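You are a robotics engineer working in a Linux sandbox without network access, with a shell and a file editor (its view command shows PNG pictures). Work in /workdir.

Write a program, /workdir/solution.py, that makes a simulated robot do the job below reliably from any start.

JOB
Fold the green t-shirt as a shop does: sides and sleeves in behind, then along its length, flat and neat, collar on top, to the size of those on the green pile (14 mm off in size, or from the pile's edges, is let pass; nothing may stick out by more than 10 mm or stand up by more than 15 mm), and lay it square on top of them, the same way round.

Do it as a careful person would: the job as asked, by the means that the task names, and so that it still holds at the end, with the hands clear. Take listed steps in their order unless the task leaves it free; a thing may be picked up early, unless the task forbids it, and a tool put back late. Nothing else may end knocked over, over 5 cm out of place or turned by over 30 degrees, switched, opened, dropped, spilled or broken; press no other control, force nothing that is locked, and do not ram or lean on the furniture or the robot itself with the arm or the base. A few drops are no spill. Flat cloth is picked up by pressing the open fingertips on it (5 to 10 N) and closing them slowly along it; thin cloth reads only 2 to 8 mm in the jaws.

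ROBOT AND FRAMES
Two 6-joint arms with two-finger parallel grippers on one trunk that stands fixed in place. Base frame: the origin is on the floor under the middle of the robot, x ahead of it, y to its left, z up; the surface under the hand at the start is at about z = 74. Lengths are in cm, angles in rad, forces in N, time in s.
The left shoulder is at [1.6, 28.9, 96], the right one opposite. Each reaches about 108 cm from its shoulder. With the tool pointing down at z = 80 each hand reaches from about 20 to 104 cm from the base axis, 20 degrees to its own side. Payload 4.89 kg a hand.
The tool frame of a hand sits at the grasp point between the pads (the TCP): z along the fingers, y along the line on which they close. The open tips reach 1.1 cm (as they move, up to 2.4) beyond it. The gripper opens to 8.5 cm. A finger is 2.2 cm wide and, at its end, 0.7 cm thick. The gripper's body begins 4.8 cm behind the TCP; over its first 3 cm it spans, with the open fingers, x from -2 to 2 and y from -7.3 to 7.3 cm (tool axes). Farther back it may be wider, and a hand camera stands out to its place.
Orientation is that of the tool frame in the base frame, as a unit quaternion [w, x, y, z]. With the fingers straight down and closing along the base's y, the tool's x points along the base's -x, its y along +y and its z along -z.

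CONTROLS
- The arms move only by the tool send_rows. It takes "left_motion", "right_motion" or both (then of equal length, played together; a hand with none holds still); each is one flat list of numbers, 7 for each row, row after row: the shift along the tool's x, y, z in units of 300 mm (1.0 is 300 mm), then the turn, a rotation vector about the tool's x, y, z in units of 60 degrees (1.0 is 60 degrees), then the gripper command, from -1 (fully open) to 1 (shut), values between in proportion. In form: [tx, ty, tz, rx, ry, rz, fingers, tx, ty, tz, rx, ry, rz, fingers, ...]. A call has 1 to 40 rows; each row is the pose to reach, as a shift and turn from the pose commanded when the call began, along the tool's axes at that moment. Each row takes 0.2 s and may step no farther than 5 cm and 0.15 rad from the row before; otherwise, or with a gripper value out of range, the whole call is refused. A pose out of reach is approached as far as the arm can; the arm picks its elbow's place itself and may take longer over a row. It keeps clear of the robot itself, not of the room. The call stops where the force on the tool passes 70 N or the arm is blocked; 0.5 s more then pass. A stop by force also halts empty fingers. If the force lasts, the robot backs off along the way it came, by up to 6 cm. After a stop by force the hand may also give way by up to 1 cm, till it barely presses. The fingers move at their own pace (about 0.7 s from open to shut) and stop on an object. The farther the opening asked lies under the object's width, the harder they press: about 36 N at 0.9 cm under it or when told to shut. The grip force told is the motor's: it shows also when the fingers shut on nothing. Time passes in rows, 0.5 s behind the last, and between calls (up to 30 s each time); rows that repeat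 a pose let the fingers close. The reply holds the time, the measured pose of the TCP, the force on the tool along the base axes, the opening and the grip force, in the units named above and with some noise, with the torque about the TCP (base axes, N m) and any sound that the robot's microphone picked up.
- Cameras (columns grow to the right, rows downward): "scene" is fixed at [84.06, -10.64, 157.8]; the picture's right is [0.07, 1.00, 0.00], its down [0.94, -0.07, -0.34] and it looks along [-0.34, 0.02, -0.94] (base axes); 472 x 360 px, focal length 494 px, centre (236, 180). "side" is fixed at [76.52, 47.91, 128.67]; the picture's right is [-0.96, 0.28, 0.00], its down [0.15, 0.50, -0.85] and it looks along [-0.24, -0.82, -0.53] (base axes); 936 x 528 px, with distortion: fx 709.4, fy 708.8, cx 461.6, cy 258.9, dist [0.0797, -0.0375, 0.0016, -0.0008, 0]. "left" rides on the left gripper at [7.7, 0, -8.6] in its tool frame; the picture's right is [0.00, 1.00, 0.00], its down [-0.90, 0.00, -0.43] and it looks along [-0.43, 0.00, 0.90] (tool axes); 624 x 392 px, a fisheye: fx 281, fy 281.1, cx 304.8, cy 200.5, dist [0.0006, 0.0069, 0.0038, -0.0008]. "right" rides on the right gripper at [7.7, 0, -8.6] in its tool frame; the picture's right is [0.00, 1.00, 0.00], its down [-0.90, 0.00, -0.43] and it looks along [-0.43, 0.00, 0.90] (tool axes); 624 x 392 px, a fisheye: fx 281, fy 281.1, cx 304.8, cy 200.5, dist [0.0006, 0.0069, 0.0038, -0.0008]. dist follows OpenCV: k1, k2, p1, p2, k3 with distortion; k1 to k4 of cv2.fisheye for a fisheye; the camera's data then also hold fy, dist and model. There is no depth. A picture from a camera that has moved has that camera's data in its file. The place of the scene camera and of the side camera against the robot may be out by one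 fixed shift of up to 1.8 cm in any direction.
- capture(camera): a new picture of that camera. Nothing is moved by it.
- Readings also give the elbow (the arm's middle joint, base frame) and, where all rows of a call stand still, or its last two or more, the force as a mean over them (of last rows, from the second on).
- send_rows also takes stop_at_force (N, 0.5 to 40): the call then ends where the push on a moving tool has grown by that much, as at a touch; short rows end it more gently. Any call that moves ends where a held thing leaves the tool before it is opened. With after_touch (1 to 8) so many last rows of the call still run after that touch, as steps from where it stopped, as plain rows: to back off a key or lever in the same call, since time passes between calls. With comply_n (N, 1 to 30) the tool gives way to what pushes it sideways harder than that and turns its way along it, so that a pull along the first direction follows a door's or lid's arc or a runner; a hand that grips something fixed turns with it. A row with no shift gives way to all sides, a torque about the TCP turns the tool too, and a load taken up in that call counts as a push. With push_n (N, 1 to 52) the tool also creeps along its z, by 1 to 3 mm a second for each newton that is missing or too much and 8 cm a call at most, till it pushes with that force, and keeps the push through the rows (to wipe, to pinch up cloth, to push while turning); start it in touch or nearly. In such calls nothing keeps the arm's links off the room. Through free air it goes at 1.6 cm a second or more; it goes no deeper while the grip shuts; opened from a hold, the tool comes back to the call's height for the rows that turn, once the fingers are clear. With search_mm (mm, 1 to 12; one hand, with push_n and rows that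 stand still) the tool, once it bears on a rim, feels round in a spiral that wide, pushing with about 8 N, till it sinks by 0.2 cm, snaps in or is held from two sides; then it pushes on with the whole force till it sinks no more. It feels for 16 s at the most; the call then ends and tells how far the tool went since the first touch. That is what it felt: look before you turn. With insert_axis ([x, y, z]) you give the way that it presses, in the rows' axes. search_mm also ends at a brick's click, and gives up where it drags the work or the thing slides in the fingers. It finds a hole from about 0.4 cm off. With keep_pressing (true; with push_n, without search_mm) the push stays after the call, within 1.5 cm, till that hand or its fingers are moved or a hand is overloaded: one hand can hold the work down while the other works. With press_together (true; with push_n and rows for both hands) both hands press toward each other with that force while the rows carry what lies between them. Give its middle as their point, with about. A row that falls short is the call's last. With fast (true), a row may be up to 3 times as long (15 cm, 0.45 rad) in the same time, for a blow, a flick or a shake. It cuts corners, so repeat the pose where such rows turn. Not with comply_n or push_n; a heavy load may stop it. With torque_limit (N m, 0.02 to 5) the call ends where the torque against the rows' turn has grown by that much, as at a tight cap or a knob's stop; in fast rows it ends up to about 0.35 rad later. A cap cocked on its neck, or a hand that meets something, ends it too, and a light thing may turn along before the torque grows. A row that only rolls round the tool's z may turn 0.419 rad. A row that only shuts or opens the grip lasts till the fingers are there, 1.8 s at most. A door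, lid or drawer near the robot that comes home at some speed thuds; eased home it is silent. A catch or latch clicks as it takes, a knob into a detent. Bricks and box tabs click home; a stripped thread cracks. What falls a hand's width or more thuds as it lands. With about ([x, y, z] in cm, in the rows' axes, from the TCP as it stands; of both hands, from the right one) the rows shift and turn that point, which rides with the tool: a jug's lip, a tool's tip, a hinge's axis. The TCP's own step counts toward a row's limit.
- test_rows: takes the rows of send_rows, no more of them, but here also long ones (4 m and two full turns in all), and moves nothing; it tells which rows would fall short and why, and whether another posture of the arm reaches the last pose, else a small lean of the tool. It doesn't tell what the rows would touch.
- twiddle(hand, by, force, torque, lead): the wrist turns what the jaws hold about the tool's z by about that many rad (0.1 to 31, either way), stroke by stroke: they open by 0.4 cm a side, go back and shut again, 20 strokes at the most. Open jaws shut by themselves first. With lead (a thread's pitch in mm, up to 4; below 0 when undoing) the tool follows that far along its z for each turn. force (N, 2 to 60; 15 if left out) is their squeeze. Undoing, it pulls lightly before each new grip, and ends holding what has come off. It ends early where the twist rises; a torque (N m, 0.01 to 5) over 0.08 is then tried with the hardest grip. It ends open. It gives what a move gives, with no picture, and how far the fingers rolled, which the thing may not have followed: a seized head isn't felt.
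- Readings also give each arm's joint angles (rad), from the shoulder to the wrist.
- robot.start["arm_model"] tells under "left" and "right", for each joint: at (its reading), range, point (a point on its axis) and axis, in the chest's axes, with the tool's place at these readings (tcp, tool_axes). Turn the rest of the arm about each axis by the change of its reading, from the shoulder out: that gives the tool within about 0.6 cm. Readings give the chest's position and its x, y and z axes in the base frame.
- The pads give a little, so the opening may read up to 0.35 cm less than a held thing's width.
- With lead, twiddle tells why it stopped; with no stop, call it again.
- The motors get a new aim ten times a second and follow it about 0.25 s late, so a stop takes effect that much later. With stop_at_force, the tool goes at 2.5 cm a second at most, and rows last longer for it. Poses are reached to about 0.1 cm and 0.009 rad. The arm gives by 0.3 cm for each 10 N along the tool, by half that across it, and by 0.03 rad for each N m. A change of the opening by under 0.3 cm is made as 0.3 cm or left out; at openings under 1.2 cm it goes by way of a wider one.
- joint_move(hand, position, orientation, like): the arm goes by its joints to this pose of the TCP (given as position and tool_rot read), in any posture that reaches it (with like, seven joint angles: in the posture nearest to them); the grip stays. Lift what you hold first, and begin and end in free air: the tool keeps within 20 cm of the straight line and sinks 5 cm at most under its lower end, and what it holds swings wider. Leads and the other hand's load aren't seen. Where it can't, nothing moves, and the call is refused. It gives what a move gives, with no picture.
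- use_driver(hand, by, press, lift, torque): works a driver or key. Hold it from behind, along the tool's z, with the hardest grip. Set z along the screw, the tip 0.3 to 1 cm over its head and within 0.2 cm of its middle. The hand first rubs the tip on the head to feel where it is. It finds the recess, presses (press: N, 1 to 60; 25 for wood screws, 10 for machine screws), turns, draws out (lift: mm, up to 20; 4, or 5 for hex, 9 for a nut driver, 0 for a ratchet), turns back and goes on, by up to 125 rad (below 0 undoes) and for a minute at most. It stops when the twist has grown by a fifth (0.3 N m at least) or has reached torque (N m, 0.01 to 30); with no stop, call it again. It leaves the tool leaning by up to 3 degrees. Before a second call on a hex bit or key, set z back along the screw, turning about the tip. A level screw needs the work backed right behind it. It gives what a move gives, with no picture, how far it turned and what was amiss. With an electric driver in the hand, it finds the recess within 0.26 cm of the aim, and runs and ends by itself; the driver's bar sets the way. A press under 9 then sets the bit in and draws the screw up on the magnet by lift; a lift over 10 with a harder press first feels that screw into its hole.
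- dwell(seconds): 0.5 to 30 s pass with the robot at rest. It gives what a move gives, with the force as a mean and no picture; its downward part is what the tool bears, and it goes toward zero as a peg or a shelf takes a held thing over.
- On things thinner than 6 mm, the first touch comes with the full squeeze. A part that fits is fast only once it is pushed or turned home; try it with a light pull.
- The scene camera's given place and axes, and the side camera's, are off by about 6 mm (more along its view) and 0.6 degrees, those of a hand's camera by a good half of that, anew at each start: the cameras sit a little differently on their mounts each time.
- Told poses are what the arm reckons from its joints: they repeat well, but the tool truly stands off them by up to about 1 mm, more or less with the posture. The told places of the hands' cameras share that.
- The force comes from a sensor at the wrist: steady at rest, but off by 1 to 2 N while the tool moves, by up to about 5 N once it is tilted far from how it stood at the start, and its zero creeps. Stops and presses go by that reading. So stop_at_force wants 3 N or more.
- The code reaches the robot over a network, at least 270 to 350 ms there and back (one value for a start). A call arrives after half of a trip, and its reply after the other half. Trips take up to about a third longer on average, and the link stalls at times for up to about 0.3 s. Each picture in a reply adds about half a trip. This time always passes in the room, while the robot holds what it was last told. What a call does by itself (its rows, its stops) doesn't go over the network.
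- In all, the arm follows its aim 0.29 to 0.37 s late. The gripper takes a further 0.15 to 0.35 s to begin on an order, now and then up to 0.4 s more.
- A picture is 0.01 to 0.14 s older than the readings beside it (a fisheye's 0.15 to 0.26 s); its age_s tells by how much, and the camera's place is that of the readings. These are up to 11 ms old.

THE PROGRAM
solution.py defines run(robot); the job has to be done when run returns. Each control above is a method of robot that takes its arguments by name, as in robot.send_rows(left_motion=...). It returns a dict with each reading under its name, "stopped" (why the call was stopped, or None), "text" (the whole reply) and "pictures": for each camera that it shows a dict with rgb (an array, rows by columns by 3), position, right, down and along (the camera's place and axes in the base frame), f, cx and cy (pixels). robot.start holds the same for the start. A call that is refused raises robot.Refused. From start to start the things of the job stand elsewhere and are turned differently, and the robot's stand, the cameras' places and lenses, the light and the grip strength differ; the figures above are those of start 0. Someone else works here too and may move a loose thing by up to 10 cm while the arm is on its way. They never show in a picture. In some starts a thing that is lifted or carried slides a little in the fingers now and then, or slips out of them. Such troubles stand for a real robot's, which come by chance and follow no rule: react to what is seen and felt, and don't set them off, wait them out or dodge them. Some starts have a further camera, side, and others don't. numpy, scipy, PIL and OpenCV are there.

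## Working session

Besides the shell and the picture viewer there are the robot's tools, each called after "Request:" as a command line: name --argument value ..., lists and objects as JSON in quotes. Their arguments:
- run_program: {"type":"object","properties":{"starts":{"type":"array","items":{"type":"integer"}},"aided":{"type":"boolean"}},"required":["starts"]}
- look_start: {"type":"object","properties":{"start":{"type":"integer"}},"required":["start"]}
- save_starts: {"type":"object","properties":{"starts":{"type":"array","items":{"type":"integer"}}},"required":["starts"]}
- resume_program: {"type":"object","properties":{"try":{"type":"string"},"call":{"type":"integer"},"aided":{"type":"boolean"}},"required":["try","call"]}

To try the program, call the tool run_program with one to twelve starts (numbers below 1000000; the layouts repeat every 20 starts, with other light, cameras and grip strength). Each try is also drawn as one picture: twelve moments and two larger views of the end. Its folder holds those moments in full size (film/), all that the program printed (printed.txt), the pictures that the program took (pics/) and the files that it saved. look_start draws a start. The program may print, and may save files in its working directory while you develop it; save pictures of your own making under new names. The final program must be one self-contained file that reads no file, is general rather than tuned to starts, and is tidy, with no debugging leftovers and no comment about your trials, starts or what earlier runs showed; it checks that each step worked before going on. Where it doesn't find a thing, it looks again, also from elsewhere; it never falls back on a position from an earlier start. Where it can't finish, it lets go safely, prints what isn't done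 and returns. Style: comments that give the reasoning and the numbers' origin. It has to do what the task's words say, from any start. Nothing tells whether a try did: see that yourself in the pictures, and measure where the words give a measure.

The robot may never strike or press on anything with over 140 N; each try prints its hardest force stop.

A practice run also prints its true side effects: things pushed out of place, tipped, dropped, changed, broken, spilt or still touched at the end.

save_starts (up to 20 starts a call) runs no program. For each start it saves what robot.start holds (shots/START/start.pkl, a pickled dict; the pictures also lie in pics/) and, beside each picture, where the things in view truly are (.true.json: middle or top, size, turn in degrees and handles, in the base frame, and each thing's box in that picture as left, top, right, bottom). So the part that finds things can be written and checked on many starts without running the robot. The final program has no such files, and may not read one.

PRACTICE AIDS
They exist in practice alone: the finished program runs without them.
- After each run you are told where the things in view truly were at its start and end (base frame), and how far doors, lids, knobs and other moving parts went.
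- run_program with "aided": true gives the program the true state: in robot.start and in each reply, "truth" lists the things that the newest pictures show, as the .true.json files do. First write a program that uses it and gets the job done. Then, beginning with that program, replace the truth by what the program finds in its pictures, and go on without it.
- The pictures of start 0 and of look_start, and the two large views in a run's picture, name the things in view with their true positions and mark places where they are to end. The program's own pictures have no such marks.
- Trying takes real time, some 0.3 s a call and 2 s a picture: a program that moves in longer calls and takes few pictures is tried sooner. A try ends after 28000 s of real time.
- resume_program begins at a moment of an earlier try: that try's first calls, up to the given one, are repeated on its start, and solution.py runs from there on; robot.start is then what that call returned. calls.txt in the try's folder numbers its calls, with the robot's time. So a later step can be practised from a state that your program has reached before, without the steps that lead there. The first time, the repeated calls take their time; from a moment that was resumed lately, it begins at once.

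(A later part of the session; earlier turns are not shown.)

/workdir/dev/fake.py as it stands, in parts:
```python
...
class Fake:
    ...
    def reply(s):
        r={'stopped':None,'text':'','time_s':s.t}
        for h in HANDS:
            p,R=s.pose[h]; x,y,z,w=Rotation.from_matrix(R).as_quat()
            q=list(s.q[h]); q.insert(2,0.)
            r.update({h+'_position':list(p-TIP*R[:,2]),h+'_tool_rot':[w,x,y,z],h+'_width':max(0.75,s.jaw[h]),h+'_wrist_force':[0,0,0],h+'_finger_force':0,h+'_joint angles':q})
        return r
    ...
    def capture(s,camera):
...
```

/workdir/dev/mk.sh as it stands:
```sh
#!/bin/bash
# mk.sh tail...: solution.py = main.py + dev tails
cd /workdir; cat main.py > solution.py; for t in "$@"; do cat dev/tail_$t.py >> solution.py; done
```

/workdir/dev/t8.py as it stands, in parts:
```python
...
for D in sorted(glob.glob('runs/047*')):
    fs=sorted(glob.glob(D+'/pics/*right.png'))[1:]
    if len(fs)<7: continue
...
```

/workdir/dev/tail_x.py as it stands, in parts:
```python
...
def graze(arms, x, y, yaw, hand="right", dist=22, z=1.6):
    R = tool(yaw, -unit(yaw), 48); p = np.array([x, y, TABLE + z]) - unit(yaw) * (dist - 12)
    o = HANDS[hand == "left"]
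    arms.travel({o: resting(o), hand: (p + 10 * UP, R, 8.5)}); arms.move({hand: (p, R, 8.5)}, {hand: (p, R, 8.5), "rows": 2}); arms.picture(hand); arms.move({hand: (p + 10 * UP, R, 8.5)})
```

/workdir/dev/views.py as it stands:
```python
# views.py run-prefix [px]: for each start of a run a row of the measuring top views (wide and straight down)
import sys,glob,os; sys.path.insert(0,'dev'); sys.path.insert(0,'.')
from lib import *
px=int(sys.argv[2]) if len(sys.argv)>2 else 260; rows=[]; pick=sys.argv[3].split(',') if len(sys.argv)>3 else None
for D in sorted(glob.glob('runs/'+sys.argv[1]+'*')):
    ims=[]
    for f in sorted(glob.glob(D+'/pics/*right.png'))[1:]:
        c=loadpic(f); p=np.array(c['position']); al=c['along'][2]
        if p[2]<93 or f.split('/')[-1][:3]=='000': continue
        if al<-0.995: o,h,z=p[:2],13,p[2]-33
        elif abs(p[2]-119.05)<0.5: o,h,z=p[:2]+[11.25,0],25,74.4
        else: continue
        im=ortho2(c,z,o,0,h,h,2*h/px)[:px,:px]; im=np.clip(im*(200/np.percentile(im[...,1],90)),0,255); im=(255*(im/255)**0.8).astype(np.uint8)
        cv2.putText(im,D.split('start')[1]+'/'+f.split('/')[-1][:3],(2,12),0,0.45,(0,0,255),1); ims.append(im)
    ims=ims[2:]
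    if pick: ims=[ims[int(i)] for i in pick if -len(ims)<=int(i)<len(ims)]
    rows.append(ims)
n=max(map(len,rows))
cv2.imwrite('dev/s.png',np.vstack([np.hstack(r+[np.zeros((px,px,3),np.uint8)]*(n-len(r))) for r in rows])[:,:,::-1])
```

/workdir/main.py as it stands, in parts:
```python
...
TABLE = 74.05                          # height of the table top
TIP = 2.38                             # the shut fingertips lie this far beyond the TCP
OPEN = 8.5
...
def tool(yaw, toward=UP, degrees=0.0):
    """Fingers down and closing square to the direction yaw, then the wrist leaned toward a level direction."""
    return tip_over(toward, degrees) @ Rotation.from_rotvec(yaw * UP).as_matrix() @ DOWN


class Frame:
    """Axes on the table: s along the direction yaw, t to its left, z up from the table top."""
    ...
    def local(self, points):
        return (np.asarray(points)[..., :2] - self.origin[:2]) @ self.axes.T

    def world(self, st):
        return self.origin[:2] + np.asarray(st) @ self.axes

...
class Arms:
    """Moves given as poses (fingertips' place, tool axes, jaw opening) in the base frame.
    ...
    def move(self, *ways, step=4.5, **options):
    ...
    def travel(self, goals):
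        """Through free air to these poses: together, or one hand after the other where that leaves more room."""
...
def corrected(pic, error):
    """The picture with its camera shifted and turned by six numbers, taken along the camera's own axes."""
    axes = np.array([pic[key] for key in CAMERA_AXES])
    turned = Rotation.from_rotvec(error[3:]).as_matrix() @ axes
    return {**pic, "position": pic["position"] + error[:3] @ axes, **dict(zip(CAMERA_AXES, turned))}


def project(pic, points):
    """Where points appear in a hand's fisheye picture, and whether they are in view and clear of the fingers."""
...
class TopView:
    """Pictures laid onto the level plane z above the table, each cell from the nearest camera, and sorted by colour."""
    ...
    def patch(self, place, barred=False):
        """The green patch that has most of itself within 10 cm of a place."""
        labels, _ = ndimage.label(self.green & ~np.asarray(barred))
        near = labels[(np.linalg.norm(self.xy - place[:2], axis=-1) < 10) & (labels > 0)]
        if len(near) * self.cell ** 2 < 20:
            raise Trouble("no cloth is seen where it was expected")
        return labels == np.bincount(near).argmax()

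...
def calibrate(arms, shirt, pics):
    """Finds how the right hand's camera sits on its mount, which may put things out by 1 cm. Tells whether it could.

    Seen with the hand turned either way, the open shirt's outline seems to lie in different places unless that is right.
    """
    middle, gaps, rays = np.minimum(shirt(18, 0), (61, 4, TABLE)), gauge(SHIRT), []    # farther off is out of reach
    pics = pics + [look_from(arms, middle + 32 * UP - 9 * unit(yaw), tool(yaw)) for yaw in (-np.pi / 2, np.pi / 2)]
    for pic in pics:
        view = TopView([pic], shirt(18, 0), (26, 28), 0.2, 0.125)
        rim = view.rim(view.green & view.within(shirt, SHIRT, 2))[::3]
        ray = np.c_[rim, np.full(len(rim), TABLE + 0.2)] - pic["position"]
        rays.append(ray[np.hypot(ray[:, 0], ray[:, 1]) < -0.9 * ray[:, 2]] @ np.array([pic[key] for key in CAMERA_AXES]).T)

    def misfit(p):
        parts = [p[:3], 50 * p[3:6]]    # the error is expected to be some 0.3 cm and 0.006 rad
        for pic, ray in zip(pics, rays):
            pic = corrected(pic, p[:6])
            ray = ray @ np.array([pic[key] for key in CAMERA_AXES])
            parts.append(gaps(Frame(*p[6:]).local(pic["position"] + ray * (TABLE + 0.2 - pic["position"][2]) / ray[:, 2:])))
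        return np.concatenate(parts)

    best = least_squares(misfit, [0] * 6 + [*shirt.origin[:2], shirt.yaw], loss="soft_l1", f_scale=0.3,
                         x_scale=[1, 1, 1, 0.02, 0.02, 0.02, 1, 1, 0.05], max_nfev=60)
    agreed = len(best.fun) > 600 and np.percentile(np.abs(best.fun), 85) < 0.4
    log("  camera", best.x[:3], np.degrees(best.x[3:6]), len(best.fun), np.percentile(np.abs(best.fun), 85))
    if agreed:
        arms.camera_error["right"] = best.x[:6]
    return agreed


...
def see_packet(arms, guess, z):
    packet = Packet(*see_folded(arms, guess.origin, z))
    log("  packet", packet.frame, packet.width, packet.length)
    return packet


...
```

```bash
cd /workdir; sed -i 's/for yaw in (-np.pi \/ 2, np.pi \/ 2)\]/for yaw in (-1.5, 1.5)]/' main.py; dev/mk.sh truth v e; OMP_NUM_THREADS=1 python3 dev/fake.py 18 3 9 14
```

```text
18 calls 121 t 267 cpu 6 gap 4.6 table 3.6 ymin -48.0 ik 0.05 |   laid [-0.01, 0.0] -0.01
3 calls 121 t 270 cpu 6 gap 3.8 table 3.6 ymin -47.0 ik 0.05 |   laid [-0.02, 0.03] -0.12
9 calls 121 t 268 cpu 6 gap 4.6 table 3.6 ymin -53.7 ik 0.05 |   laid [-0.05, -0.0] 0.16
14 calls 121 t 269 cpu 6 gap 4.6 table 3.6 ymin -49.3 ik 0.05 |   laid [-0.02, -0.02] 0.17
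```

Request:
run_program --starts '[40,41,42,63,44,65,46,47,48]' --aided true

```text
start 40: the program ran to its end; ended at 301 s after 148 calls; force stops 0; side effects: none; picture: runs/048_start40/film.png
truly, at the start (base frame, cm): green t-shirt middle [75.6, -7.5, 74.2], its own corners (two of the hem, then the upper outer ends) [[56.2, 4.4, 74.2], [58.6, -22.4, 74.4], [86.1, -27.5, 74.3], [82.5, 14.1, 74.3]], the middle of its top edge [91.6, -6.1, 74.2], 100% lying open; folded green t-shirt middle [72.5, -46.5, 77.0], turned -114.0 degrees; folded green t-shirt middle [72.2, -46.4, 75.0], turned -117.0 degrees; duster middle [71.2, 28.1, 75.8], its own corners [[68.7, 39.2, 74.5], [70.5, 29.6, 74.1], [80.1, 19.6, 74.8], [65.1, 30.9, 74.3]], 25% lying open
truly, at the end (base frame, cm): green t-shirt middle [71.8, -46.5, 79.0], its own corners (two of the hem, then the upper outer ends) [[79.2, -47.0, 79.0], [75.7, -53.4, 78.9], [75.4, -42.9, 79.5], [73.1, -51.1, 78.7]], the middle of its top edge [80.0, -51.0, 78.1], 30% lying open; duster middle [71.2, 28.1, 75.8], its own corners [[68.7, 39.2, 74.5], [70.5, 29.6, 74.1], [80.1, 19.6, 74.8], [65.1, 30.9, 74.3]], 25% lying open; folded green t-shirt middle [72.5, -46.5, 77.0], turned -114.0 degrees; folded green t-shirt middle [72.2, -46.4, 75.0], turned -117.0 degrees
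{'hold': (27.75, 15.0, 2.1), 'lean': 45}
  camera [0.42, -0.04, -0.02] [0.12, 0.03, -0.08] 1815 0.17
  shirt (57.40, -9.04, 5.0 deg) [0.25, 0.36]
    top 0.85
  shirt (72.13, -0.94, 180.0 deg) [0.44, 0.53]
    top 1.65
  short 0.28
  shirt (72.29, -1.48, 179.3 deg) [0.41, 0.81]
    top 2.25
  held 0.25 0.19
  held 0.25 0.19
  shirt (72.47, -1.09, 179.0 deg) [0.47, 0.81]
    top 2.85
  strip 0.25 35.31 -0.13 [7.89, 7.91, 7.69, 7.33] [7.86, 7.84, 7.82, 7.8]
  packet (65.36, -1.04, -0.9 deg) 15.43 17.83
    top 3.65
  packet (65.39, -1.04, -0.9 deg) 15.4 17.85
    top 3.65
  packet (65.30, -1.02, -0.7 deg) 15.86 18.27
    top 2.75
  pile (72.58, -46.44, -24.4 deg) 0.12
  packet (82.03, -25.37, -24.3 deg) 15.76 18.36
    top 2.75
  staged [-0.08, 0.09] 0.09
  held 0.68
  packet (72.56, -47.06, -26.3 deg) 16.25 18.14
    top 6.55
  laid [0.24, -0.57] -1.98

start 41: the program ran to its end; ended at 317 s after 156 calls; force stops 0; side effects: none; picture: runs/048_start41/film.png
truly, at the start (base frame, cm): green t-shirt middle [68.5, -0.4, 74.2], its own corners (two of the hem, then the upper outer ends) [[52.3, 15.4, 74.2], [48.6, -11.2, 74.4], [74.3, -22.3, 74.3], [80.0, 19.1, 74.3]], the middle of its top edge [84.4, -2.6, 74.2], 100% lying open; duster middle [61.2, 38.0, 75.8], its own corners [[58.7, 49.2, 74.5], [60.5, 39.5, 74.1], [70.2, 29.5, 74.8], [55.1, 40.9, 74.3]], 25% lying open; folded green t-shirt middle [70.4, -34.8, 77.0], turned -77.0 degrees; folded green t-shirt middle [70.1, -34.0, 75.0], turned -80.0 degrees
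truly, at the end (base frame, cm): green t-shirt middle [69.8, -35.2, 79.0], its own corners (two of the hem, then the upper outer ends) [[76.0, -30.2, 79.0], [77.6, -38.1, 78.9], [70.7, -30.7, 79.5], [73.8, -38.3, 78.8]], the middle of its top edge [78.6, -32.8, 78.2], 30% lying open; duster middle [61.2, 38.0, 75.8], its own corners [[58.7, 49.2, 74.5], [60.5, 39.5, 74.1], [70.2, 29.5, 74.8], [55.1, 40.9, 74.3]], 25% lying open; folded green t-shirt middle [70.4, -34.9, 77.0], turned -77.0 degrees; folded green t-shirt middle [70.1, -34.0, 75.0], turned -80.0 degrees
{'hold': (27.2, 14.7, 2.7), 'lean': 45}
  camera [0.34, 0.16, -0.18] [0.37, -0.25, 0.02] 2057 0.19
  shirt (50.34, 2.01, -7.6 deg) [0.24, 0.37]
    top 0.85
  shirt (72.53, 0.04, -179.3 deg) [0.83, 1.0]
    top 1.55
  short 1.08
  shirt (71.77, -0.02, -179.2 deg) [0.45, 0.7]
    top 1.45
  short 0.01
  shirt (71.91, -0.75, 179.9 deg) [0.32, 0.49]
    top 1.95
  shirt (72.07, -0.50, -179.5 deg) [0.4, 0.65]
    top 2.55
  strip 0.26 35.35 -0.01 [7.78, 7.95, 7.88, 7.56] [7.85, 7.8, 7.75, 7.82]
  packet (64.76, -0.61, 0.9 deg) 15.34 17.53
    top 3.65
  packet (64.78, -0.65, 1.0 deg) 15.31 17.49
    top 3.65
  packet (64.70, -0.50, 0.9 deg) 15.92 18.28
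    top 2.55
  pile (70.36, -34.77, 13.0 deg) 0.12
  packet (65.18, -12.31, 12.6 deg) 15.92 18.25
    top 2.55
  staged [0.01, 0.04] -0.43
  held 0.6
  packet (70.65, -35.18, 15.1 deg) 16.63 18.21
    top 6.45
  laid [0.19, -0.46] 2.04

start 42: the program ran to its end; ended at 303 s after 148 calls; force stops 0; side effects: none; picture: runs/048_start42/film.png
truly, at the start (base frame, cm): green t-shirt middle [67.5, 0.4, 74.2], its own corners (two of the hem, then the upper outer ends) [[47.9, 11.9, 74.2], [50.8, -14.9, 74.4], [78.4, -19.4, 74.3], [74.0, 22.1, 74.3]], the middle of its top edge [83.5, 2.1, 74.2], 100% lying open; duster middle [61.2, 38.0, 75.8], its own corners [[58.7, 49.2, 74.5], [60.5, 39.5, 74.1], [70.2, 29.5, 74.8], [55.1, 40.9, 74.3]], 25% lying open; folded green t-shirt middle [48.6, -36.2, 77.0], turned -61.0 degrees; folded green t-shirt middle [48.1, -35.8, 75.0], turned -64.0 degrees
truly, at the end (base frame, cm): green t-shirt middle [48.0, -36.7, 79.0], its own corners (two of the hem, then the upper outer ends) [[51.5, -28.4, 79.0], [56.8, -36.7, 79.0], [47.1, -32.4, 79.2], [51.9, -37.1, 78.9]], the middle of its top edge [55.9, -33.1, 78.6], 31% lying open; folded green t-shirt middle [48.6, -36.2, 77.0], turned -61.0 degrees; folded green t-shirt middle [48.1, -35.8, 75.0], turned -64.0 degrees; duster middle [61.2, 38.0, 75.8], its own corners [[58.7, 49.2, 74.5], [60.5, 39.5, 74.1], [70.2, 29.5, 74.8], [55.1, 40.9, 74.3]], 25% lying open
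{'hold': (28.5, 13.7, 2.1), 'lean': 45}
  camera [-0.0, -0.2, -0.22] [0.13, 0.03, -0.13] 2024 0.19
  shirt (49.33, -1.53, 6.1 deg) [0.24, 0.36]
    top 0.85
  shirt (72.09, 0.44, -178.9 deg) [0.38, 0.54]
    top 1.25
  short 0.08
  shirt (72.18, -0.13, -179.8 deg) [0.39, 0.6]
    top 2.25
  shirt (72.48, 0.58, -179.6 deg) [0.4, 0.61]
    top 2.75
  strip 0.24 35.36 -0.07 [7.95, 7.88, 7.82, 7.63] [7.93, 7.99, 7.81, 7.74]
  packet (64.31, 0.52, -2.1 deg) 15.58 16.38
    top 5.85
  packet (66.63, 0.42, -14.7 deg) 15.7 17.07
    top 4.25
  packet (66.44, 0.51, -14.6 deg) 16.14 17.72
    top 2.85
  pile (48.64, -36.10, 28.9 deg) 0.11
  packet (37.50, -15.83, 28.8 deg) 16.09 17.66
    top 2.85
  staged [0.05, 0.13] -0.15
  held 0.71
  packet (48.58, -36.10, 30.8 deg) 17.12 17.79
    top 6.95
  laid [-0.05, 0.04] 1.87

start 63: the program ran to its end; ended at 322 s after 157 calls; force stops 0; side effects: none; picture: runs/048_start63/film.png
truly, at the start (base frame, cm): green t-shirt middle [67.7, 3.4, 74.2], its own corners (two of the hem, then the upper outer ends) [[49.3, 16.6, 74.2], [49.6, -10.3, 74.4], [76.7, -17.4, 74.3], [76.2, 24.4, 74.3]], the middle of its top edge [83.7, 3.6, 74.2], 100% lying open; folded green t-shirt middle [45.8, -27.3, 77.0], turned -73.0 degrees; folded green t-shirt middle [45.4, -26.5, 75.0], turned -75.0 degrees; duster middle [61.2, 38.0, 75.8], its own corners [[58.7, 49.2, 74.5], [60.5, 39.5, 74.1], [70.2, 29.5, 74.8], [55.1, 40.9, 74.3]], 25% lying open
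truly, at the end (base frame, cm): green t-shirt middle [44.7, -27.5, 79.0], its own corners (two of the hem, then the upper outer ends) [[50.8, -22.5, 79.0], [52.8, -30.1, 78.9], [44.8, -23.1, 79.5], [48.7, -29.9, 78.8]], the middle of its top edge [53.4, -24.8, 78.2], 31% lying open; folded green t-shirt middle [45.8, -27.3, 77.0], turned -73.0 degrees; folded green t-shirt middle [45.4, -26.5, 75.0], turned -75.0 degrees; duster middle [61.2, 38.0, 75.8], its own corners [[58.7, 49.2, 74.5], [60.5, 39.5, 74.1], [70.2, 29.5, 74.8], [55.1, 40.9, 74.3]], 25% lying open
{'hold': (27.2, 14.7, 2.7), 'lean': 45}
  camera [-0.42, -0.05, 1.07] [-0.02, -0.01, -0.26] 2023 0.19
  shirt (49.40, 3.04, 0.8 deg) [0.25, 0.38]
    top 0.85
  shirt (72.74, 7.97, -179.3 deg) [0.91, 1.05]
    top 1.85
  short 1.38
  shirt (71.76, 7.98, -179.1 deg) [0.49, 0.64]
    top 1.45
  short 0.03
  shirt (71.91, 7.09, 179.7 deg) [0.34, 0.5]
    top 1.95
  shirt (72.03, 7.80, -179.5 deg) [0.39, 0.6]
    top 2.55
  strip 0.3 35.31 -0.09 [8.02, 8.07, 7.99, 7.66] [8.11, 8.06, 7.89, 7.85]
  packet (64.73, 7.68, 0.5 deg) 15.61 17.4
    top 3.55
  packet (64.73, 7.65, 0.7 deg) 15.62 17.41
    top 3.55
  packet (64.74, 7.70, 1.4 deg) 16.17 18.31
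    top 2.45
  pile (45.82, -27.27, 17.5 deg) 0.12
  packet (38.84, -5.33, 17.4 deg) 16.19 18.31
    top 2.45
  staged [-0.06, 0.03] -0.06
  held 0.76
  packet (45.58, -27.62, 16.5 deg) 16.89 18.33
    top 6.35
  laid [-0.33, -0.26] -0.96

start 44: the program ran to its end; ended at 332 s after 164 calls; force stops 0; side effects: none; picture: runs/048_start44/film.png
truly, at the start (base frame, cm): green t-shirt middle [67.1, 0.3, 74.2], its own corners (two of the hem, then the upper outer ends) [[51.9, 17.1, 74.2], [46.7, -9.3, 74.4], [71.7, -21.9, 74.3], [79.8, 19.1, 74.3]], the middle of its top edge [82.9, -2.8, 74.2], 100% lying open; folded green t-shirt middle [57.0, -31.3, 77.0], turned -115.0 degrees; folded green t-shirt middle [56.7, -31.2, 75.0], turned -118.0 degrees; duster middle [61.2, 38.0, 75.8], its own corners [[58.7, 49.2, 74.5], [60.5, 39.5, 74.1], [70.2, 29.5, 74.8], [55.1, 40.9, 74.3]], 25% lying open
truly, at the end (base frame, cm): green t-shirt middle [56.2, -31.7, 79.0], its own corners (two of the hem, then the upper outer ends) [[64.3, -31.8, 78.9], [60.7, -38.0, 79.0], [59.0, -28.7, 79.5], [58.2, -35.2, 79.0]], the middle of its top edge [63.9, -35.5, 78.6], 30% lying open; folded green t-shirt middle [57.0, -31.3, 77.0], turned -115.0 degrees; folded green t-shirt middle [56.7, -31.2, 75.0], turned -118.0 degrees; duster middle [61.2, 38.0, 75.8], its own corners [[58.7, 49.2, 74.5], [60.5, 39.5, 74.1], [70.2, 29.5, 74.8], [55.1, 40.9, 74.3]], 25% lying open
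{'hold': (28.5, 13.7, 2.1), 'lean': 45}
  camera [0.19, 0.18, -0.08] [-0.02, -0.26, 0.04] 2054 0.2
  shirt (49.27, 3.79, -11.0 deg) [0.25, 0.37]
    top 0.85
  shirt (72.86, 1.69, 179.9 deg) [1.25, 2.24]
    top 2.65
  short 1.89
  shirt (72.73, 1.89, 179.6 deg) [0.94, 1.85]
    top 2.25
  short 0.69
  shirt (72.37, 1.83, 179.4 deg) [0.98, 1.84]
    top 2.25
  shirt (72.25, 0.87, 178.6 deg) [0.67, 1.44]
    top 2.75
  shirt (72.25, 1.67, 179.8 deg) [0.67, 1.08]
    top 2.75
  strip 0.18 34.81 -0.07 [7.8, 7.95, 7.97, 7.62] [7.95, 7.93, 7.78, 7.88]
  packet (64.27, 1.61, -0.8 deg) 15.42 15.93
    top 6.75
  packet (64.76, 1.65, -1.0 deg) 15.41 16.69
    top 4.45
  packet (64.81, 1.63, 0.1 deg) 15.85 17.6
    top 2.75
  pile (57.05, -31.28, -24.9 deg) 0.11
  packet (66.86, -10.12, -24.8 deg) 15.89 17.65
    top 2.75
  staged [0.0, 0.32] 0.09
  held 0.76
  packet (56.69, -31.90, -24.2 deg) 16.16 17.65
    top 6.55
  laid [-0.06, -0.71] 0.72

start 65: the program ran to its end; ended at 297 s after 148 calls; force stops 0; side effects: none; picture: runs/048_start65/film.png
truly, at the start (base frame, cm): green t-shirt middle [60.2, 0.4, 74.2], its own corners (two of the hem, then the upper outer ends) [[44.2, 16.4, 74.2], [40.3, -10.2, 74.4], [65.8, -21.5, 74.3], [72.0, 19.8, 74.3]], the middle of its top edge [76.2, -2.0, 74.2], 100% lying open; duster middle [61.2, 38.0, 75.8], its own corners [[58.7, 49.2, 74.5], [60.5, 39.5, 74.1], [70.2, 29.5, 74.8], [55.1, 40.9, 74.3]], 25% lying open; folded green t-shirt middle [69.6, -34.6, 77.0], turned -69.0 degrees; folded green t-shirt middle [69.2, -33.9, 75.0], turned -72.0 degrees
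truly, at the end (base frame, cm): green t-shirt middle [69.1, -35.6, 79.0], its own corners (two of the hem, then the upper outer ends) [[74.9, -29.4, 79.0], [78.0, -37.1, 79.0], [68.7, -30.7, 79.5], [72.8, -37.8, 78.5]], the middle of its top edge [77.0, -31.7, 78.5], 30% lying open; duster middle [61.2, 38.0, 75.8], its own corners [[58.7, 49.2, 74.5], [60.5, 39.5, 74.1], [70.2, 29.5, 74.8], [55.1, 40.9, 74.3]], 25% lying open; folded green t-shirt middle [69.6, -34.6, 77.0], turned -69.0 degrees; folded green t-shirt middle [69.2, -33.9, 75.0], turned -72.0 degrees
{'hold': (28.5, 13.7, 2.1), 'lean': 45}
  camera [-0.27, 0.19, 0.12] [0.34, -0.19, 0.27] 2024 0.21
  shirt (42.14, 3.07, -8.4 deg) [0.26, 0.4]
    top 0.85
  shirt (72.27, 0.20, -179.3 deg) [0.43, 0.61]
    top 1.15
  short 0.21
  shirt (72.37, -0.38, -179.9 deg) [0.34, 0.54]
    top 1.95
  shirt (72.52, 0.40, -178.6 deg) [0.43, 0.74]
    top 2.85
  strip 0.27 35.28 -0.02 [8.08, 7.99, 7.78, 7.57] [8.06, 8.02, 7.73, 7.69]
  packet (64.92, 0.10, 1.5 deg) 15.57 17.1
    top 3.85
  packet (64.89, 0.08, 1.5 deg) 15.62 17.11
    top 3.85
  packet (64.89, 0.15, 2.2 deg) 16.0 17.57
    top 2.75
  pile (69.57, -34.56, 20.8 deg) 0.11
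  packet (61.43, -13.01, 20.1 deg) 16.02 17.57
    top 2.75
  staged [0.03, 0.04] -0.64
  held 0.75
  packet (69.84, -35.43, 23.8 deg) 16.57 17.59
    top 6.55
  laid [-0.06, -0.91] 3.03

start 46: the program ran to its end; ended at 305 s after 148 calls; force stops 0; side effects: none; picture: runs/048_start46/film.png
truly, at the start (base frame, cm): green t-shirt middle [66.8, -2.0, 74.2], its own corners (two of the hem, then the upper outer ends) [[49.2, 12.2, 74.2], [48.0, -14.7, 74.4], [74.6, -23.3, 74.3], [76.4, 18.5, 74.3]], the middle of its top edge [82.8, -2.8, 74.2], 100% lying open; duster middle [61.2, 38.0, 75.8], its own corners [[58.7, 49.2, 74.5], [60.5, 39.5, 74.1], [70.2, 29.5, 74.8], [55.1, 40.9, 74.3]], 25% lying open; folded green t-shirt middle [50.6, -34.6, 77.0], turned -58.0 degrees; folded green t-shirt middle [50.1, -34.4, 75.0], turned -61.0 degrees
truly, at the end (base frame, cm): green t-shirt middle [50.1, -35.6, 79.0], its own corners (two of the hem, then the upper outer ends) [[54.2, -28.2, 78.9], [58.7, -35.1, 78.9], [48.9, -31.5, 79.5], [53.5, -37.5, 79.2]], the middle of its top edge [57.2, -30.2, 78.7], 31% lying open; folded green t-shirt middle [50.6, -34.6, 77.0], turned -58.0 degrees; folded green t-shirt middle [50.1, -34.4, 75.0], turned -61.0 degrees; duster middle [61.2, 38.0, 75.8], its own corners [[58.7, 49.2, 74.5], [60.5, 39.5, 74.1], [70.2, 29.5, 74.8], [55.1, 40.9, 74.3]], 25% lying open
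{'hold': (28.5, 13.7, 2.1), 'lean': 45}
  camera [-0.44, -0.04, 0.56] [-0.04, 0.03, -0.26] 2008 0.2
  shirt (48.48, -1.30, -2.4 deg) [0.24, 0.36]
    top 0.85
  held 0.35 0.19
  held 0.32 0.19
  shirt (72.26, 0.70, -179.2 deg) [0.6, 0.72]
    top 1.55
  short 0.47
  shirt (72.25, -0.22, 179.3 deg) [0.38, 0.57]
    top 1.95
  held 0.19 0.19
  held 0.19 0.19
  shirt (72.64, 0.54, 179.8 deg) [0.46, 0.67]
    top 2.65
  strip 0.32 35.32 -0.0 [8.0, 8.02, 7.92, 7.69] [7.88, 7.98, 7.96, 7.68]
  packet (65.02, 0.51, -0.1 deg) 15.6 17.5
    top 3.45
  packet (65.03, 0.52, -0.3 deg) 15.57 17.37
    top 3.45
  packet (64.96, 0.47, -0.3 deg) 15.98 17.75
    top 2.35
  pile (50.69, -34.56, 31.9 deg) 0.12
  packet (38.41, -14.84, 31.2 deg) 16.0 17.71
    top 2.35
  staged [0.01, 0.23] -0.7
  held 0.67
  packet (50.86, -35.31, 35.0 deg) 16.6 17.7
    top 6.35
  laid [-0.25, -0.73] 3.11

start 47: the program ran to its end; ended at 307 s after 148 calls; force stops 0; side effects: none; picture: runs/048_start47/film.png
truly, at the start (base frame, cm): green t-shirt middle [69.1, 1.4, 74.2], its own corners (two of the hem, then the upper outer ends) [[52.8, 17.2, 74.2], [49.3, -9.5, 74.4], [75.0, -20.4, 74.3], [80.5, 21.0, 74.3]], the middle of its top edge [85.0, -0.7, 74.2], 100% lying open; duster middle [61.2, 38.0, 75.8], its own corners [[58.7, 49.2, 74.5], [60.5, 39.5, 74.1], [70.2, 29.5, 74.8], [55.1, 40.9, 74.3]], 25% lying open; folded green t-shirt middle [64.3, -40.4, 77.0], turned -63.0 degrees; folded green t-shirt middle [63.7, -39.8, 75.0], turned -66.0 degrees
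truly, at the end (base frame, cm): green t-shirt middle [63.5, -40.6, 79.0], its own corners (two of the hem, then the upper outer ends) [[68.2, -32.7, 79.0], [72.3, -40.5, 78.9], [62.5, -36.1, 79.5], [67.2, -41.5, 78.7]], the middle of its top edge [71.5, -37.2, 78.8], 30% lying open; duster middle [61.2, 38.0, 75.8], its own corners [[58.7, 49.2, 74.5], [60.5, 39.5, 74.1], [70.2, 29.5, 74.8], [55.1, 40.9, 74.3]], 25% lying open; folded green t-shirt middle [64.3, -40.4, 77.0], turned -63.0 degrees; folded green t-shirt middle [63.7, -39.8, 75.0], turned -66.0 degrees
{'hold': (27.75, 15.0, 2.1), 'lean': 45}
  camera [0.07, 0.46, 0.15] [0.33, -0.1, 0.1] 2076 0.19
  shirt (50.89, 3.72, -7.3 deg) [0.26, 0.41]
    top 0.85
  shirt (72.09, 0.21, -179.3 deg) [0.32, 0.41]
    top 1.25
  short 0.16
  held 0.24 0.19
  held 0.24 0.19
  shirt (72.22, -0.64, 179.5 deg) [0.36, 0.73]
    top 2.35
  held 0.19 0.19
  held 0.19 0.19
  shirt (72.42, 0.09, 179.7 deg) [0.34, 0.68]
    top 2.65
  strip 0.19 35.45 -0.14 [8.02, 8.06, 7.73, 7.52] [8.11, 7.94, 7.77, 7.86]
  packet (64.25, 0.12, -0.4 deg) 15.6 16.88
    top 4.25
  packet (64.23, 0.07, -0.5 deg) 15.59 16.84
    top 4.25
  packet (64.35, -0.02, -0.2 deg) 15.89 17.56
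    top 2.75
  pile (64.21, -40.32, 26.9 deg) 0.12
  packet (53.69, -19.68, 27.0 deg) 15.85 17.58
    top 2.75
  staged [-0.05, 0.16] 0.13
  held 0.65
  packet (64.19, -40.35, 29.8 deg) 16.59 17.58
    top 6.65
  laid [-0.04, -0.02] 2.87

start 48: the program ran to its end; ended at 302 s after 148 calls; force stops 0; side effects: none; picture: runs/048_start48/film.png
truly, at the start (base frame, cm): green t-shirt middle [65.2, 2.0, 74.2], its own corners (two of the hem, then the upper outer ends) [[47.4, 16.1, 74.2], [46.5, -10.8, 74.4], [73.2, -19.2, 74.3], [74.7, 22.5, 74.3]], the middle of its top edge [81.2, 1.4, 74.2], 100% lying open; folded green t-shirt middle [70.0, -33.9, 77.0], turned -58.0 degrees; duster middle [61.2, 38.0, 75.8], its own corners [[58.7, 49.2, 74.5], [60.5, 39.5, 74.1], [70.2, 29.5, 74.8], [55.1, 40.9, 74.3]], 25% lying open; folded green t-shirt middle [69.4, -33.8, 75.0], turned -61.0 degrees
truly, at the end (base frame, cm): green t-shirt middle [68.9, -34.4, 79.0], its own corners (two of the hem, then the upper outer ends) [[72.7, -27.6, 79.0], [77.6, -33.8, 79.0], [67.5, -29.4, 79.4], [73.5, -35.6, 78.8]], the middle of its top edge [76.4, -29.5, 78.4], 30% lying open; duster middle [61.2, 38.0, 75.8], its own corners [[58.7, 49.2, 74.5], [60.5, 39.5, 74.1], [70.2, 29.5, 74.8], [55.1, 40.9, 74.3]], 25% lying open; folded green t-shirt middle [70.0, -33.9, 77.0], turned -58.0 degrees; folded green t-shirt middle [69.4, -33.8, 75.0], turned -61.0 degrees
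{'hold': (27.75, 15.0, 2.1), 'lean': 45}
  camera [-0.14, 0.24, -0.19] [0.21, -0.12, -0.12] 1989 0.2
  shirt (46.85, 2.56, -1.9 deg) [0.25, 0.38]
    top 0.85
  shirt (72.13, 0.04, 180.0 deg) [0.4, 0.44]
    top 1.25
  short 0.27
  shirt (72.24, -0.42, 179.5 deg) [0.36, 0.69]
    top 1.85
  shirt (72.45, 0.19, 179.6 deg) [0.43, 0.75]
    top 2.65
  strip 0.27 35.34 -0.12 [8.02, 7.95, 7.76, 7.44] [7.98, 7.93, 7.75, 7.69]
  packet (64.10, 0.16, -1.5 deg) 15.49 16.34
    top 5.25
  packet (64.61, 0.14, -1.4 deg) 15.53 17.3
    top 4.15
  packet (64.64, 0.14, -1.4 deg) 15.89 17.84
    top 2.85
  pile (69.95, -33.87, 32.1 deg) 0.11
  packet (57.59, -14.02, 31.5 deg) 15.81 17.76
    top 2.85
  staged [0.08, 0.39] -0.6
  held 0.75
  packet (69.63, -34.13, 34.4 deg) 16.24 17.86
    top 6.75
  laid [-0.41, -0.05] 2.28
```

```bash
cd /workdir
python3 dev/views.py 048 200 1,-7,-6,-5,-4,-1
```

```text
(no output)
```

View /workdir/dev/s.png

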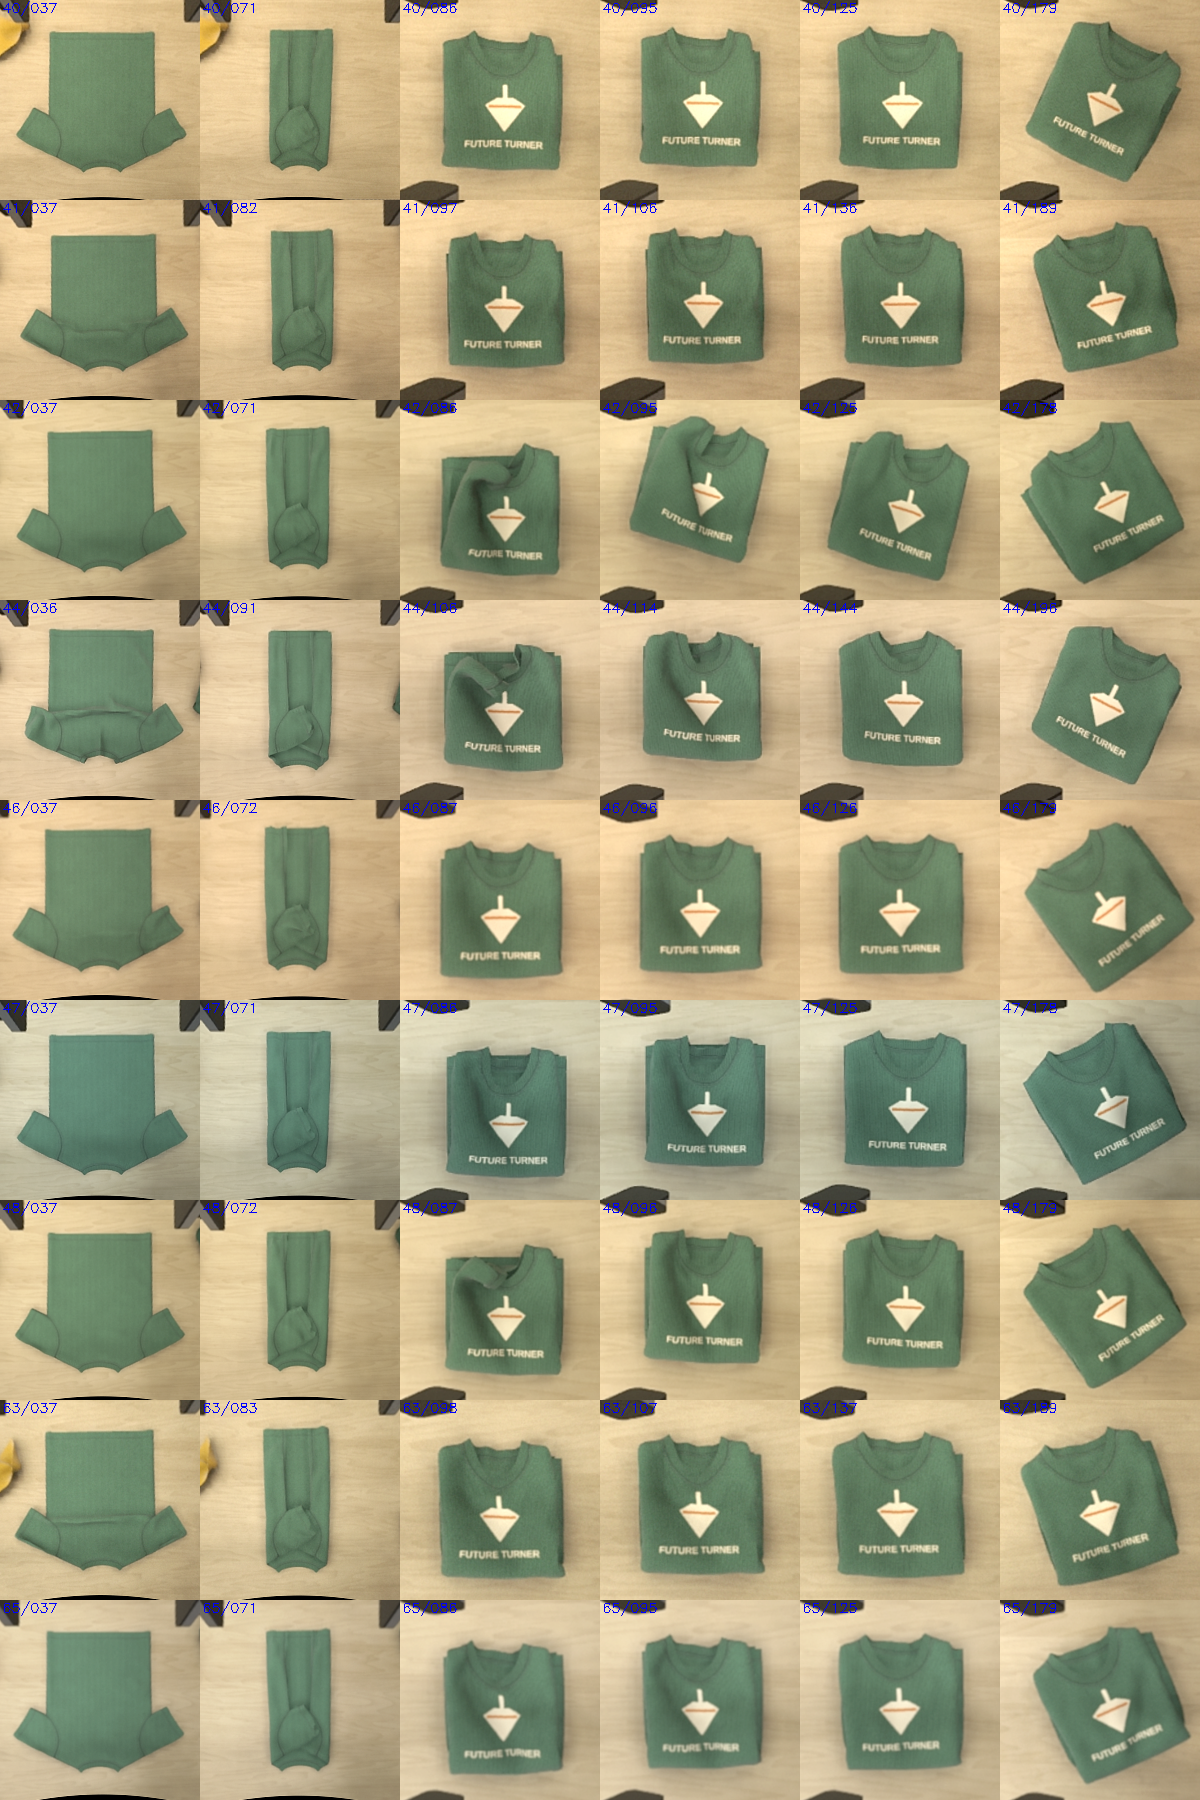

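```bash
cd /workdir; cat > dev/fin.py <<'E'
# fin.py run [px] [n]: the last n straight-down views in the true pile frame, with the pile's rectangle and +1 cm; side view too if n<0
import sys,glob,json,re; sys.path.insert(0,'.'); sys.path.insert(0,'dev')
from main import *
from lib import loadpic
px=int(sys.argv[2]) if len(sys.argv)>2 else 400; ims=[]; H=11.5
for D in sorted(glob.glob('runs/'+sys.argv[1]+'*')):
    st=int(D.split('start')[1]); A=sum((json.load(open(f))['things'] for f in glob.glob(f'shots/{st%20}/pics/*.true.json')),[])
    T=max((t for t in A if t['name'].startswith('folded')),key=lambda t:t['centre'][2]); tf=Frame(*T['centre'][:2],np.radians(T['yaw']+90))
    m=re.search(r'camera (\[.*?\]) (\[.*?\])',open(D+'/printed.txt').read()); e=np.r_[eval(m[1]),np.radians(eval(m[2]))] if m else np.zeros(6)
    c=[c for c in map(loadpic,sorted(glob.glob(D+'/pics/*right.png'))[-4:]) if c['along'][2]<-0.99][-1]; c['jaw']=8.5; c=corrected(c,e)
    g=np.linspace(H,-H,px); S,Tt=np.meshgrid(g,g,indexing='ij'); u,v,_=project(c,np.dstack([tf.world(np.dstack([S,Tt])),np.full(S.shape,TABLE+5.1)]))
    im=cv2.remap(c['rgb'],u,v,cv2.INTER_CUBIC).astype(float); im=np.clip(im*200/np.percentile(im[...,1],90),0,255); im=(255*(im/255)**0.7).astype(np.uint8)
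    P=lambda p:np.round((H-np.array(p)[:,::-1])*px/2/H).astype(np.int32)
    for k,col in ((0,(255,255,0)),(1,(255,0,0))): cv2.polylines(im,[P([(a*(8.9+k),b*(8.15+k)) for a,b in((1,1),(1,-1),(-1,-1),(-1,1))])],True,col)
    V=TopView([c],tf.origin,(16,16),5.1); L=tf.local(V.xy[V.patch(tf.origin)])
    txt='%d s %.1f %.1f t %.1f %.1f'%(st,L[:,0].min(),L[:,0].max(),L[:,1].max(),L[:,1].min()); print(txt)
    cv2.putText(im,txt,(3,14),0,0.5,(0,0,255),1); ims.append(im)
n=min(len(ims),int(sys.argv[3]) if len(sys.argv)>3 else 4)
while len(ims)%n: ims.append(ims[0]*0)
cv2.imwrite('dev/s.png',np.vstack([np.hstack(ims[i:i+n]) for i in range(0,len(ims),n)])[:,:,::-1])
E
python3 dev/fin.py 048 400 3
```

```text
40 s -8.9 9.5 t 7.8 -8.8
41 s -9.0 9.3 t 8.2 -9.0
42 s -9.0 9.0 t 9.0 -8.5
44 s -8.9 8.9 t 7.8 -9.0
46 s -9.3 9.0 t 7.8 -9.1
47 s -9.0 8.7 t 8.7 -8.4
48 s -9.6 8.5 t 8.5 -8.2
63 s -9.6 9.0 t 8.5 -8.8
65 s -9.1 8.9 t 7.7 -9.2
```

View /workdir/dev/s.png

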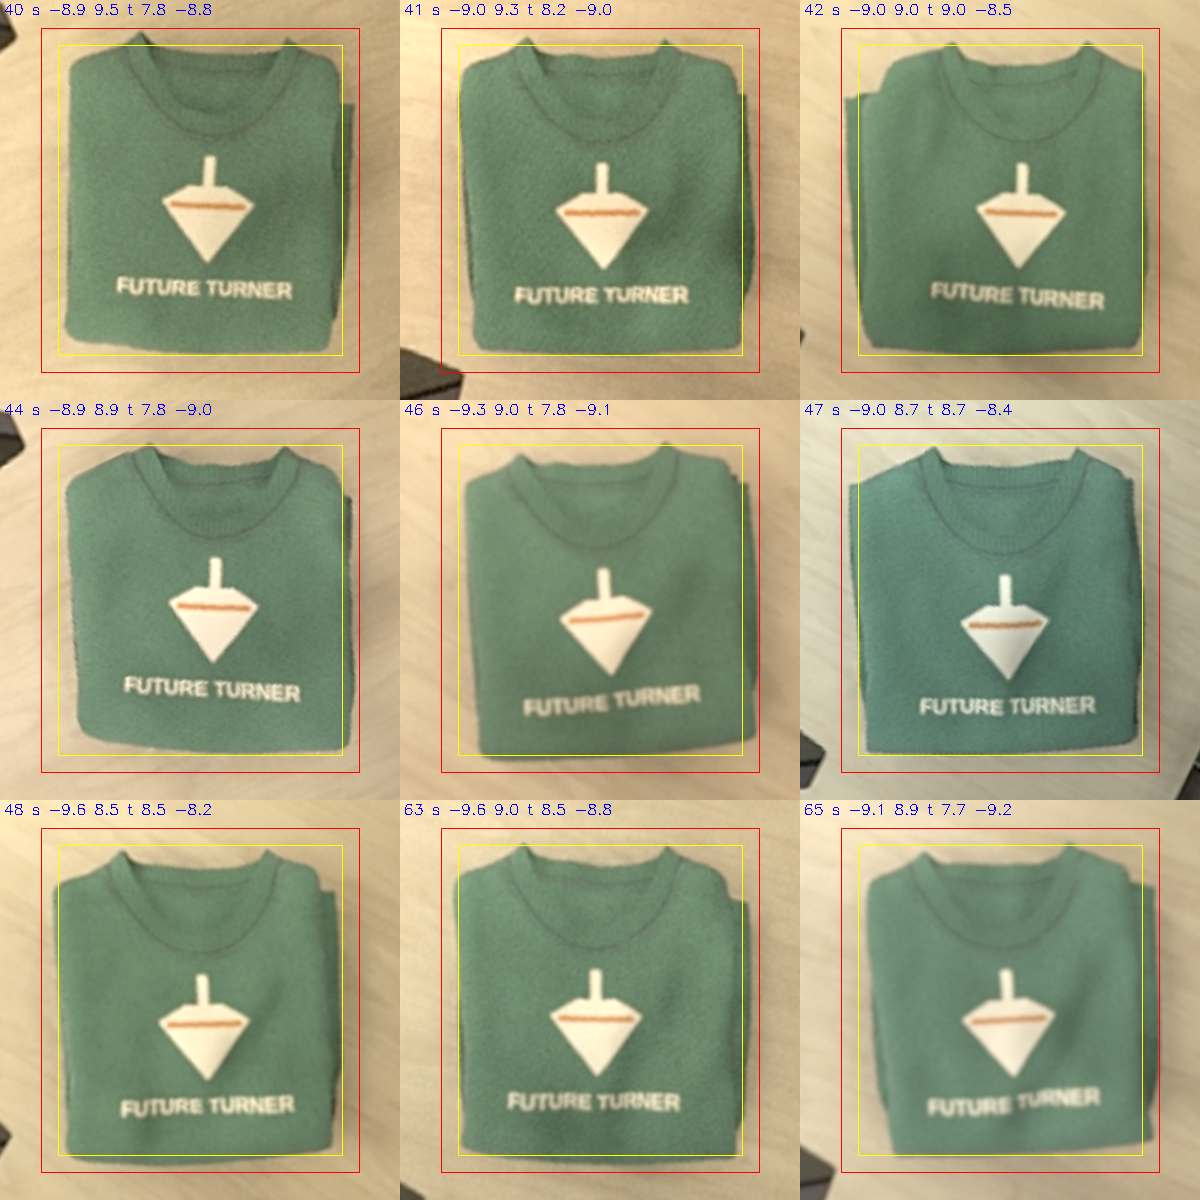

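```bash
cd /workdir
grep -n "capture" runs/048_start48/calls.txt | cut -c1-100 | sed -n 14,30p; head -c 600 runs/048_start48/calls.txt
cat > dev/tail_e.py <<'E'

def top(arms, tag):
    r = arms.robot.capture(camera="scene")
    print(tag, [round(t["top_z"] - TABLE, 2) for t in r["truth"] if t["name"] == "green t-shirt"], flush=True)
def pats(arms, frame, spots, turn, depth=0.2):
    rot = tool(frame.yaw + turn)
    at = lambda s, t, h, rows=1: {"right": (frame(s, t, h + 1.1 - TIP), rot, OPEN), "rows": rows}
    arms.travel({"right": at(*spots[0], 7)["right"]})
    F = []
    for s, t in spots:
        arms.move(at(s, t, 4.4), at(s, t, 4.4), at(s, t, depth, 2), at(s, t, depth, 2)); F.append(round(arms.reply["right_wrist_force"][2]))
        arms.move(at(s, t, 4.4))
    arms.move(at(0, 0, 12)); top(arms, str(spots) + str(F))
def run(robot):
    arms = Arms(robot); arms.camera_error["right"] = np.r_[-0.14, 0.24, -0.19, np.radians([0.21, -0.12, -0.12])]
    f = Frame(64.64, 0.14, np.radians(-1.4))
    graze(arms, 64.64, 0.14, 0); graze(arms, 64.64, 0.14, np.pi / 2)
    pats(arms, f, [(0, 0), (-1.5, 4), (-1.5, -4), (1.5, 4), (1.5, -4)], np.pi / 2)
    pats(arms, f, [(-3.5, 7.1), (-1.3, 7.1), (0.9, 7.1)], np.pi / 2)
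    pats(arms, f, [(-3.5, -7.1), (-1.3, -7.1), (0.9, -7.1)], np.pi / 2)
    pats(arms, f, [(-7.7, -2.4), (-7.7, 0), (-7.7, 2.4)], 0)
    graze(arms, 64.64, 0.14, 0); graze(arms, 64.64, 0.14, np.pi / 2)
    see_packet(arms, f, 1.3)
E
dev/mk.sh truth x e
```

```text
54:54 122.0 s capture
58:58 129.9 s capture
66:66 150.2 s capture
67:67 150.8 s capture
73:73 164.3 s capture
74:74 165.0 s capture
99:99 206.0 s capture
100:100 206.5 s capture
103:103 212.8 s capture
111:111 231.3 s capture
112:112 232.0 s capture
115:115 236.7 s capture
146:146 297.9 s capture
147:147 298.7 s capture
1 2.5 s send_rows
2 3.8 s send_rows
3 4.2 s capture
4 6.8 s send_rows
5 8.2 s send_rows
6 8.6 s capture
7 12.3 s send_rows
8 13.7 s send_rows
9 14.1 s capture
10 19.7 s send_rows
11 21.0 s send_rows
12 21.4 s capture
13 25.2 s send_rows
14 26.6 s send_rows
15 26.9 s capture
16 30.8 s send_rows
17 33.1 s send_rows
18 33.4 s capture
19 34.0 s capture
20 35.9 s send_rows
21 38.2 s send_rows
22 41.3 s send_rows
23 46.3 s send_rows
24 52.3 s send_rows
25 55.0 s send_rows
26 59.1 s send_rows
27 60.4 s send_rows
28 60.8 s capture
29 65.4 s send_rows
30 67.6 s send_rows
31 68.0 s capture
32 68.5 s cap
```

Request:
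resume_program --try "runs/048_start48" --call 100 --aided true

```text
start 48: the program ran to its end; ended at 307 s after 60 calls; force stops 0; side effects: none; picture: runs/049_start48/film.png
truly, at the start (base frame, cm): green t-shirt middle [65.2, 2.0, 74.2], its own corners (two of the hem, then the upper outer ends) [[47.4, 16.1, 74.2], [46.5, -10.8, 74.4], [73.2, -19.2, 74.3], [74.7, 22.5, 74.3]], the middle of its top edge [81.2, 1.4, 74.2], 100% lying open; folded green t-shirt middle [70.0, -33.9, 77.0], turned -58.0 degrees; duster middle [61.2, 38.0, 75.8], its own corners [[58.7, 49.2, 74.5], [60.5, 39.5, 74.1], [70.2, 29.5, 74.8], [55.1, 40.9, 74.3]], 25% lying open; folded green t-shirt middle [69.4, -33.8, 75.0], turned -61.0 degrees
truly, at the end (base frame, cm): green t-shirt middle [63.9, 0.3, 75.0], its own corners (two of the hem, then the upper outer ends) [[71.0, 3.4, 74.9], [71.3, -3.5, 75.0], [65.7, 5.4, 75.4], [66.9, -3.7, 75.0]], the middle of its top edge [72.8, -0.2, 74.4], 29% lying open; duster middle [61.2, 38.0, 75.8], its own corners [[58.7, 49.2, 74.5], [60.5, 39.5, 74.1], [70.2, 29.5, 74.8], [55.1, 40.9, 74.3]], 25% lying open; folded green t-shirt middle [70.0, -33.9, 77.0], turned -58.0 degrees; folded green t-shirt middle [69.4, -33.8, 75.0], turned -61.0 degrees
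[(0, 0), (-1.5, 4), (-1.5, -4), (1.5, 4), (1.5, -4)][8, 11, 12, 12, 12] [2.85]
[(-3.5, 7.1), (-1.3, 7.1), (0.9, 7.1)][9, 10, 11] [2.65]
[(-3.5, -7.1), (-1.3, -7.1), (0.9, -7.1)][10, 11, 11] [2.65]
[(-7.7, -2.4), (-7.7, 0), (-7.7, 2.4)][9, 11, 8] [2.75]
  packet (64.64, 0.13, -1.5 deg) 15.91 17.82
    top 2.75
```

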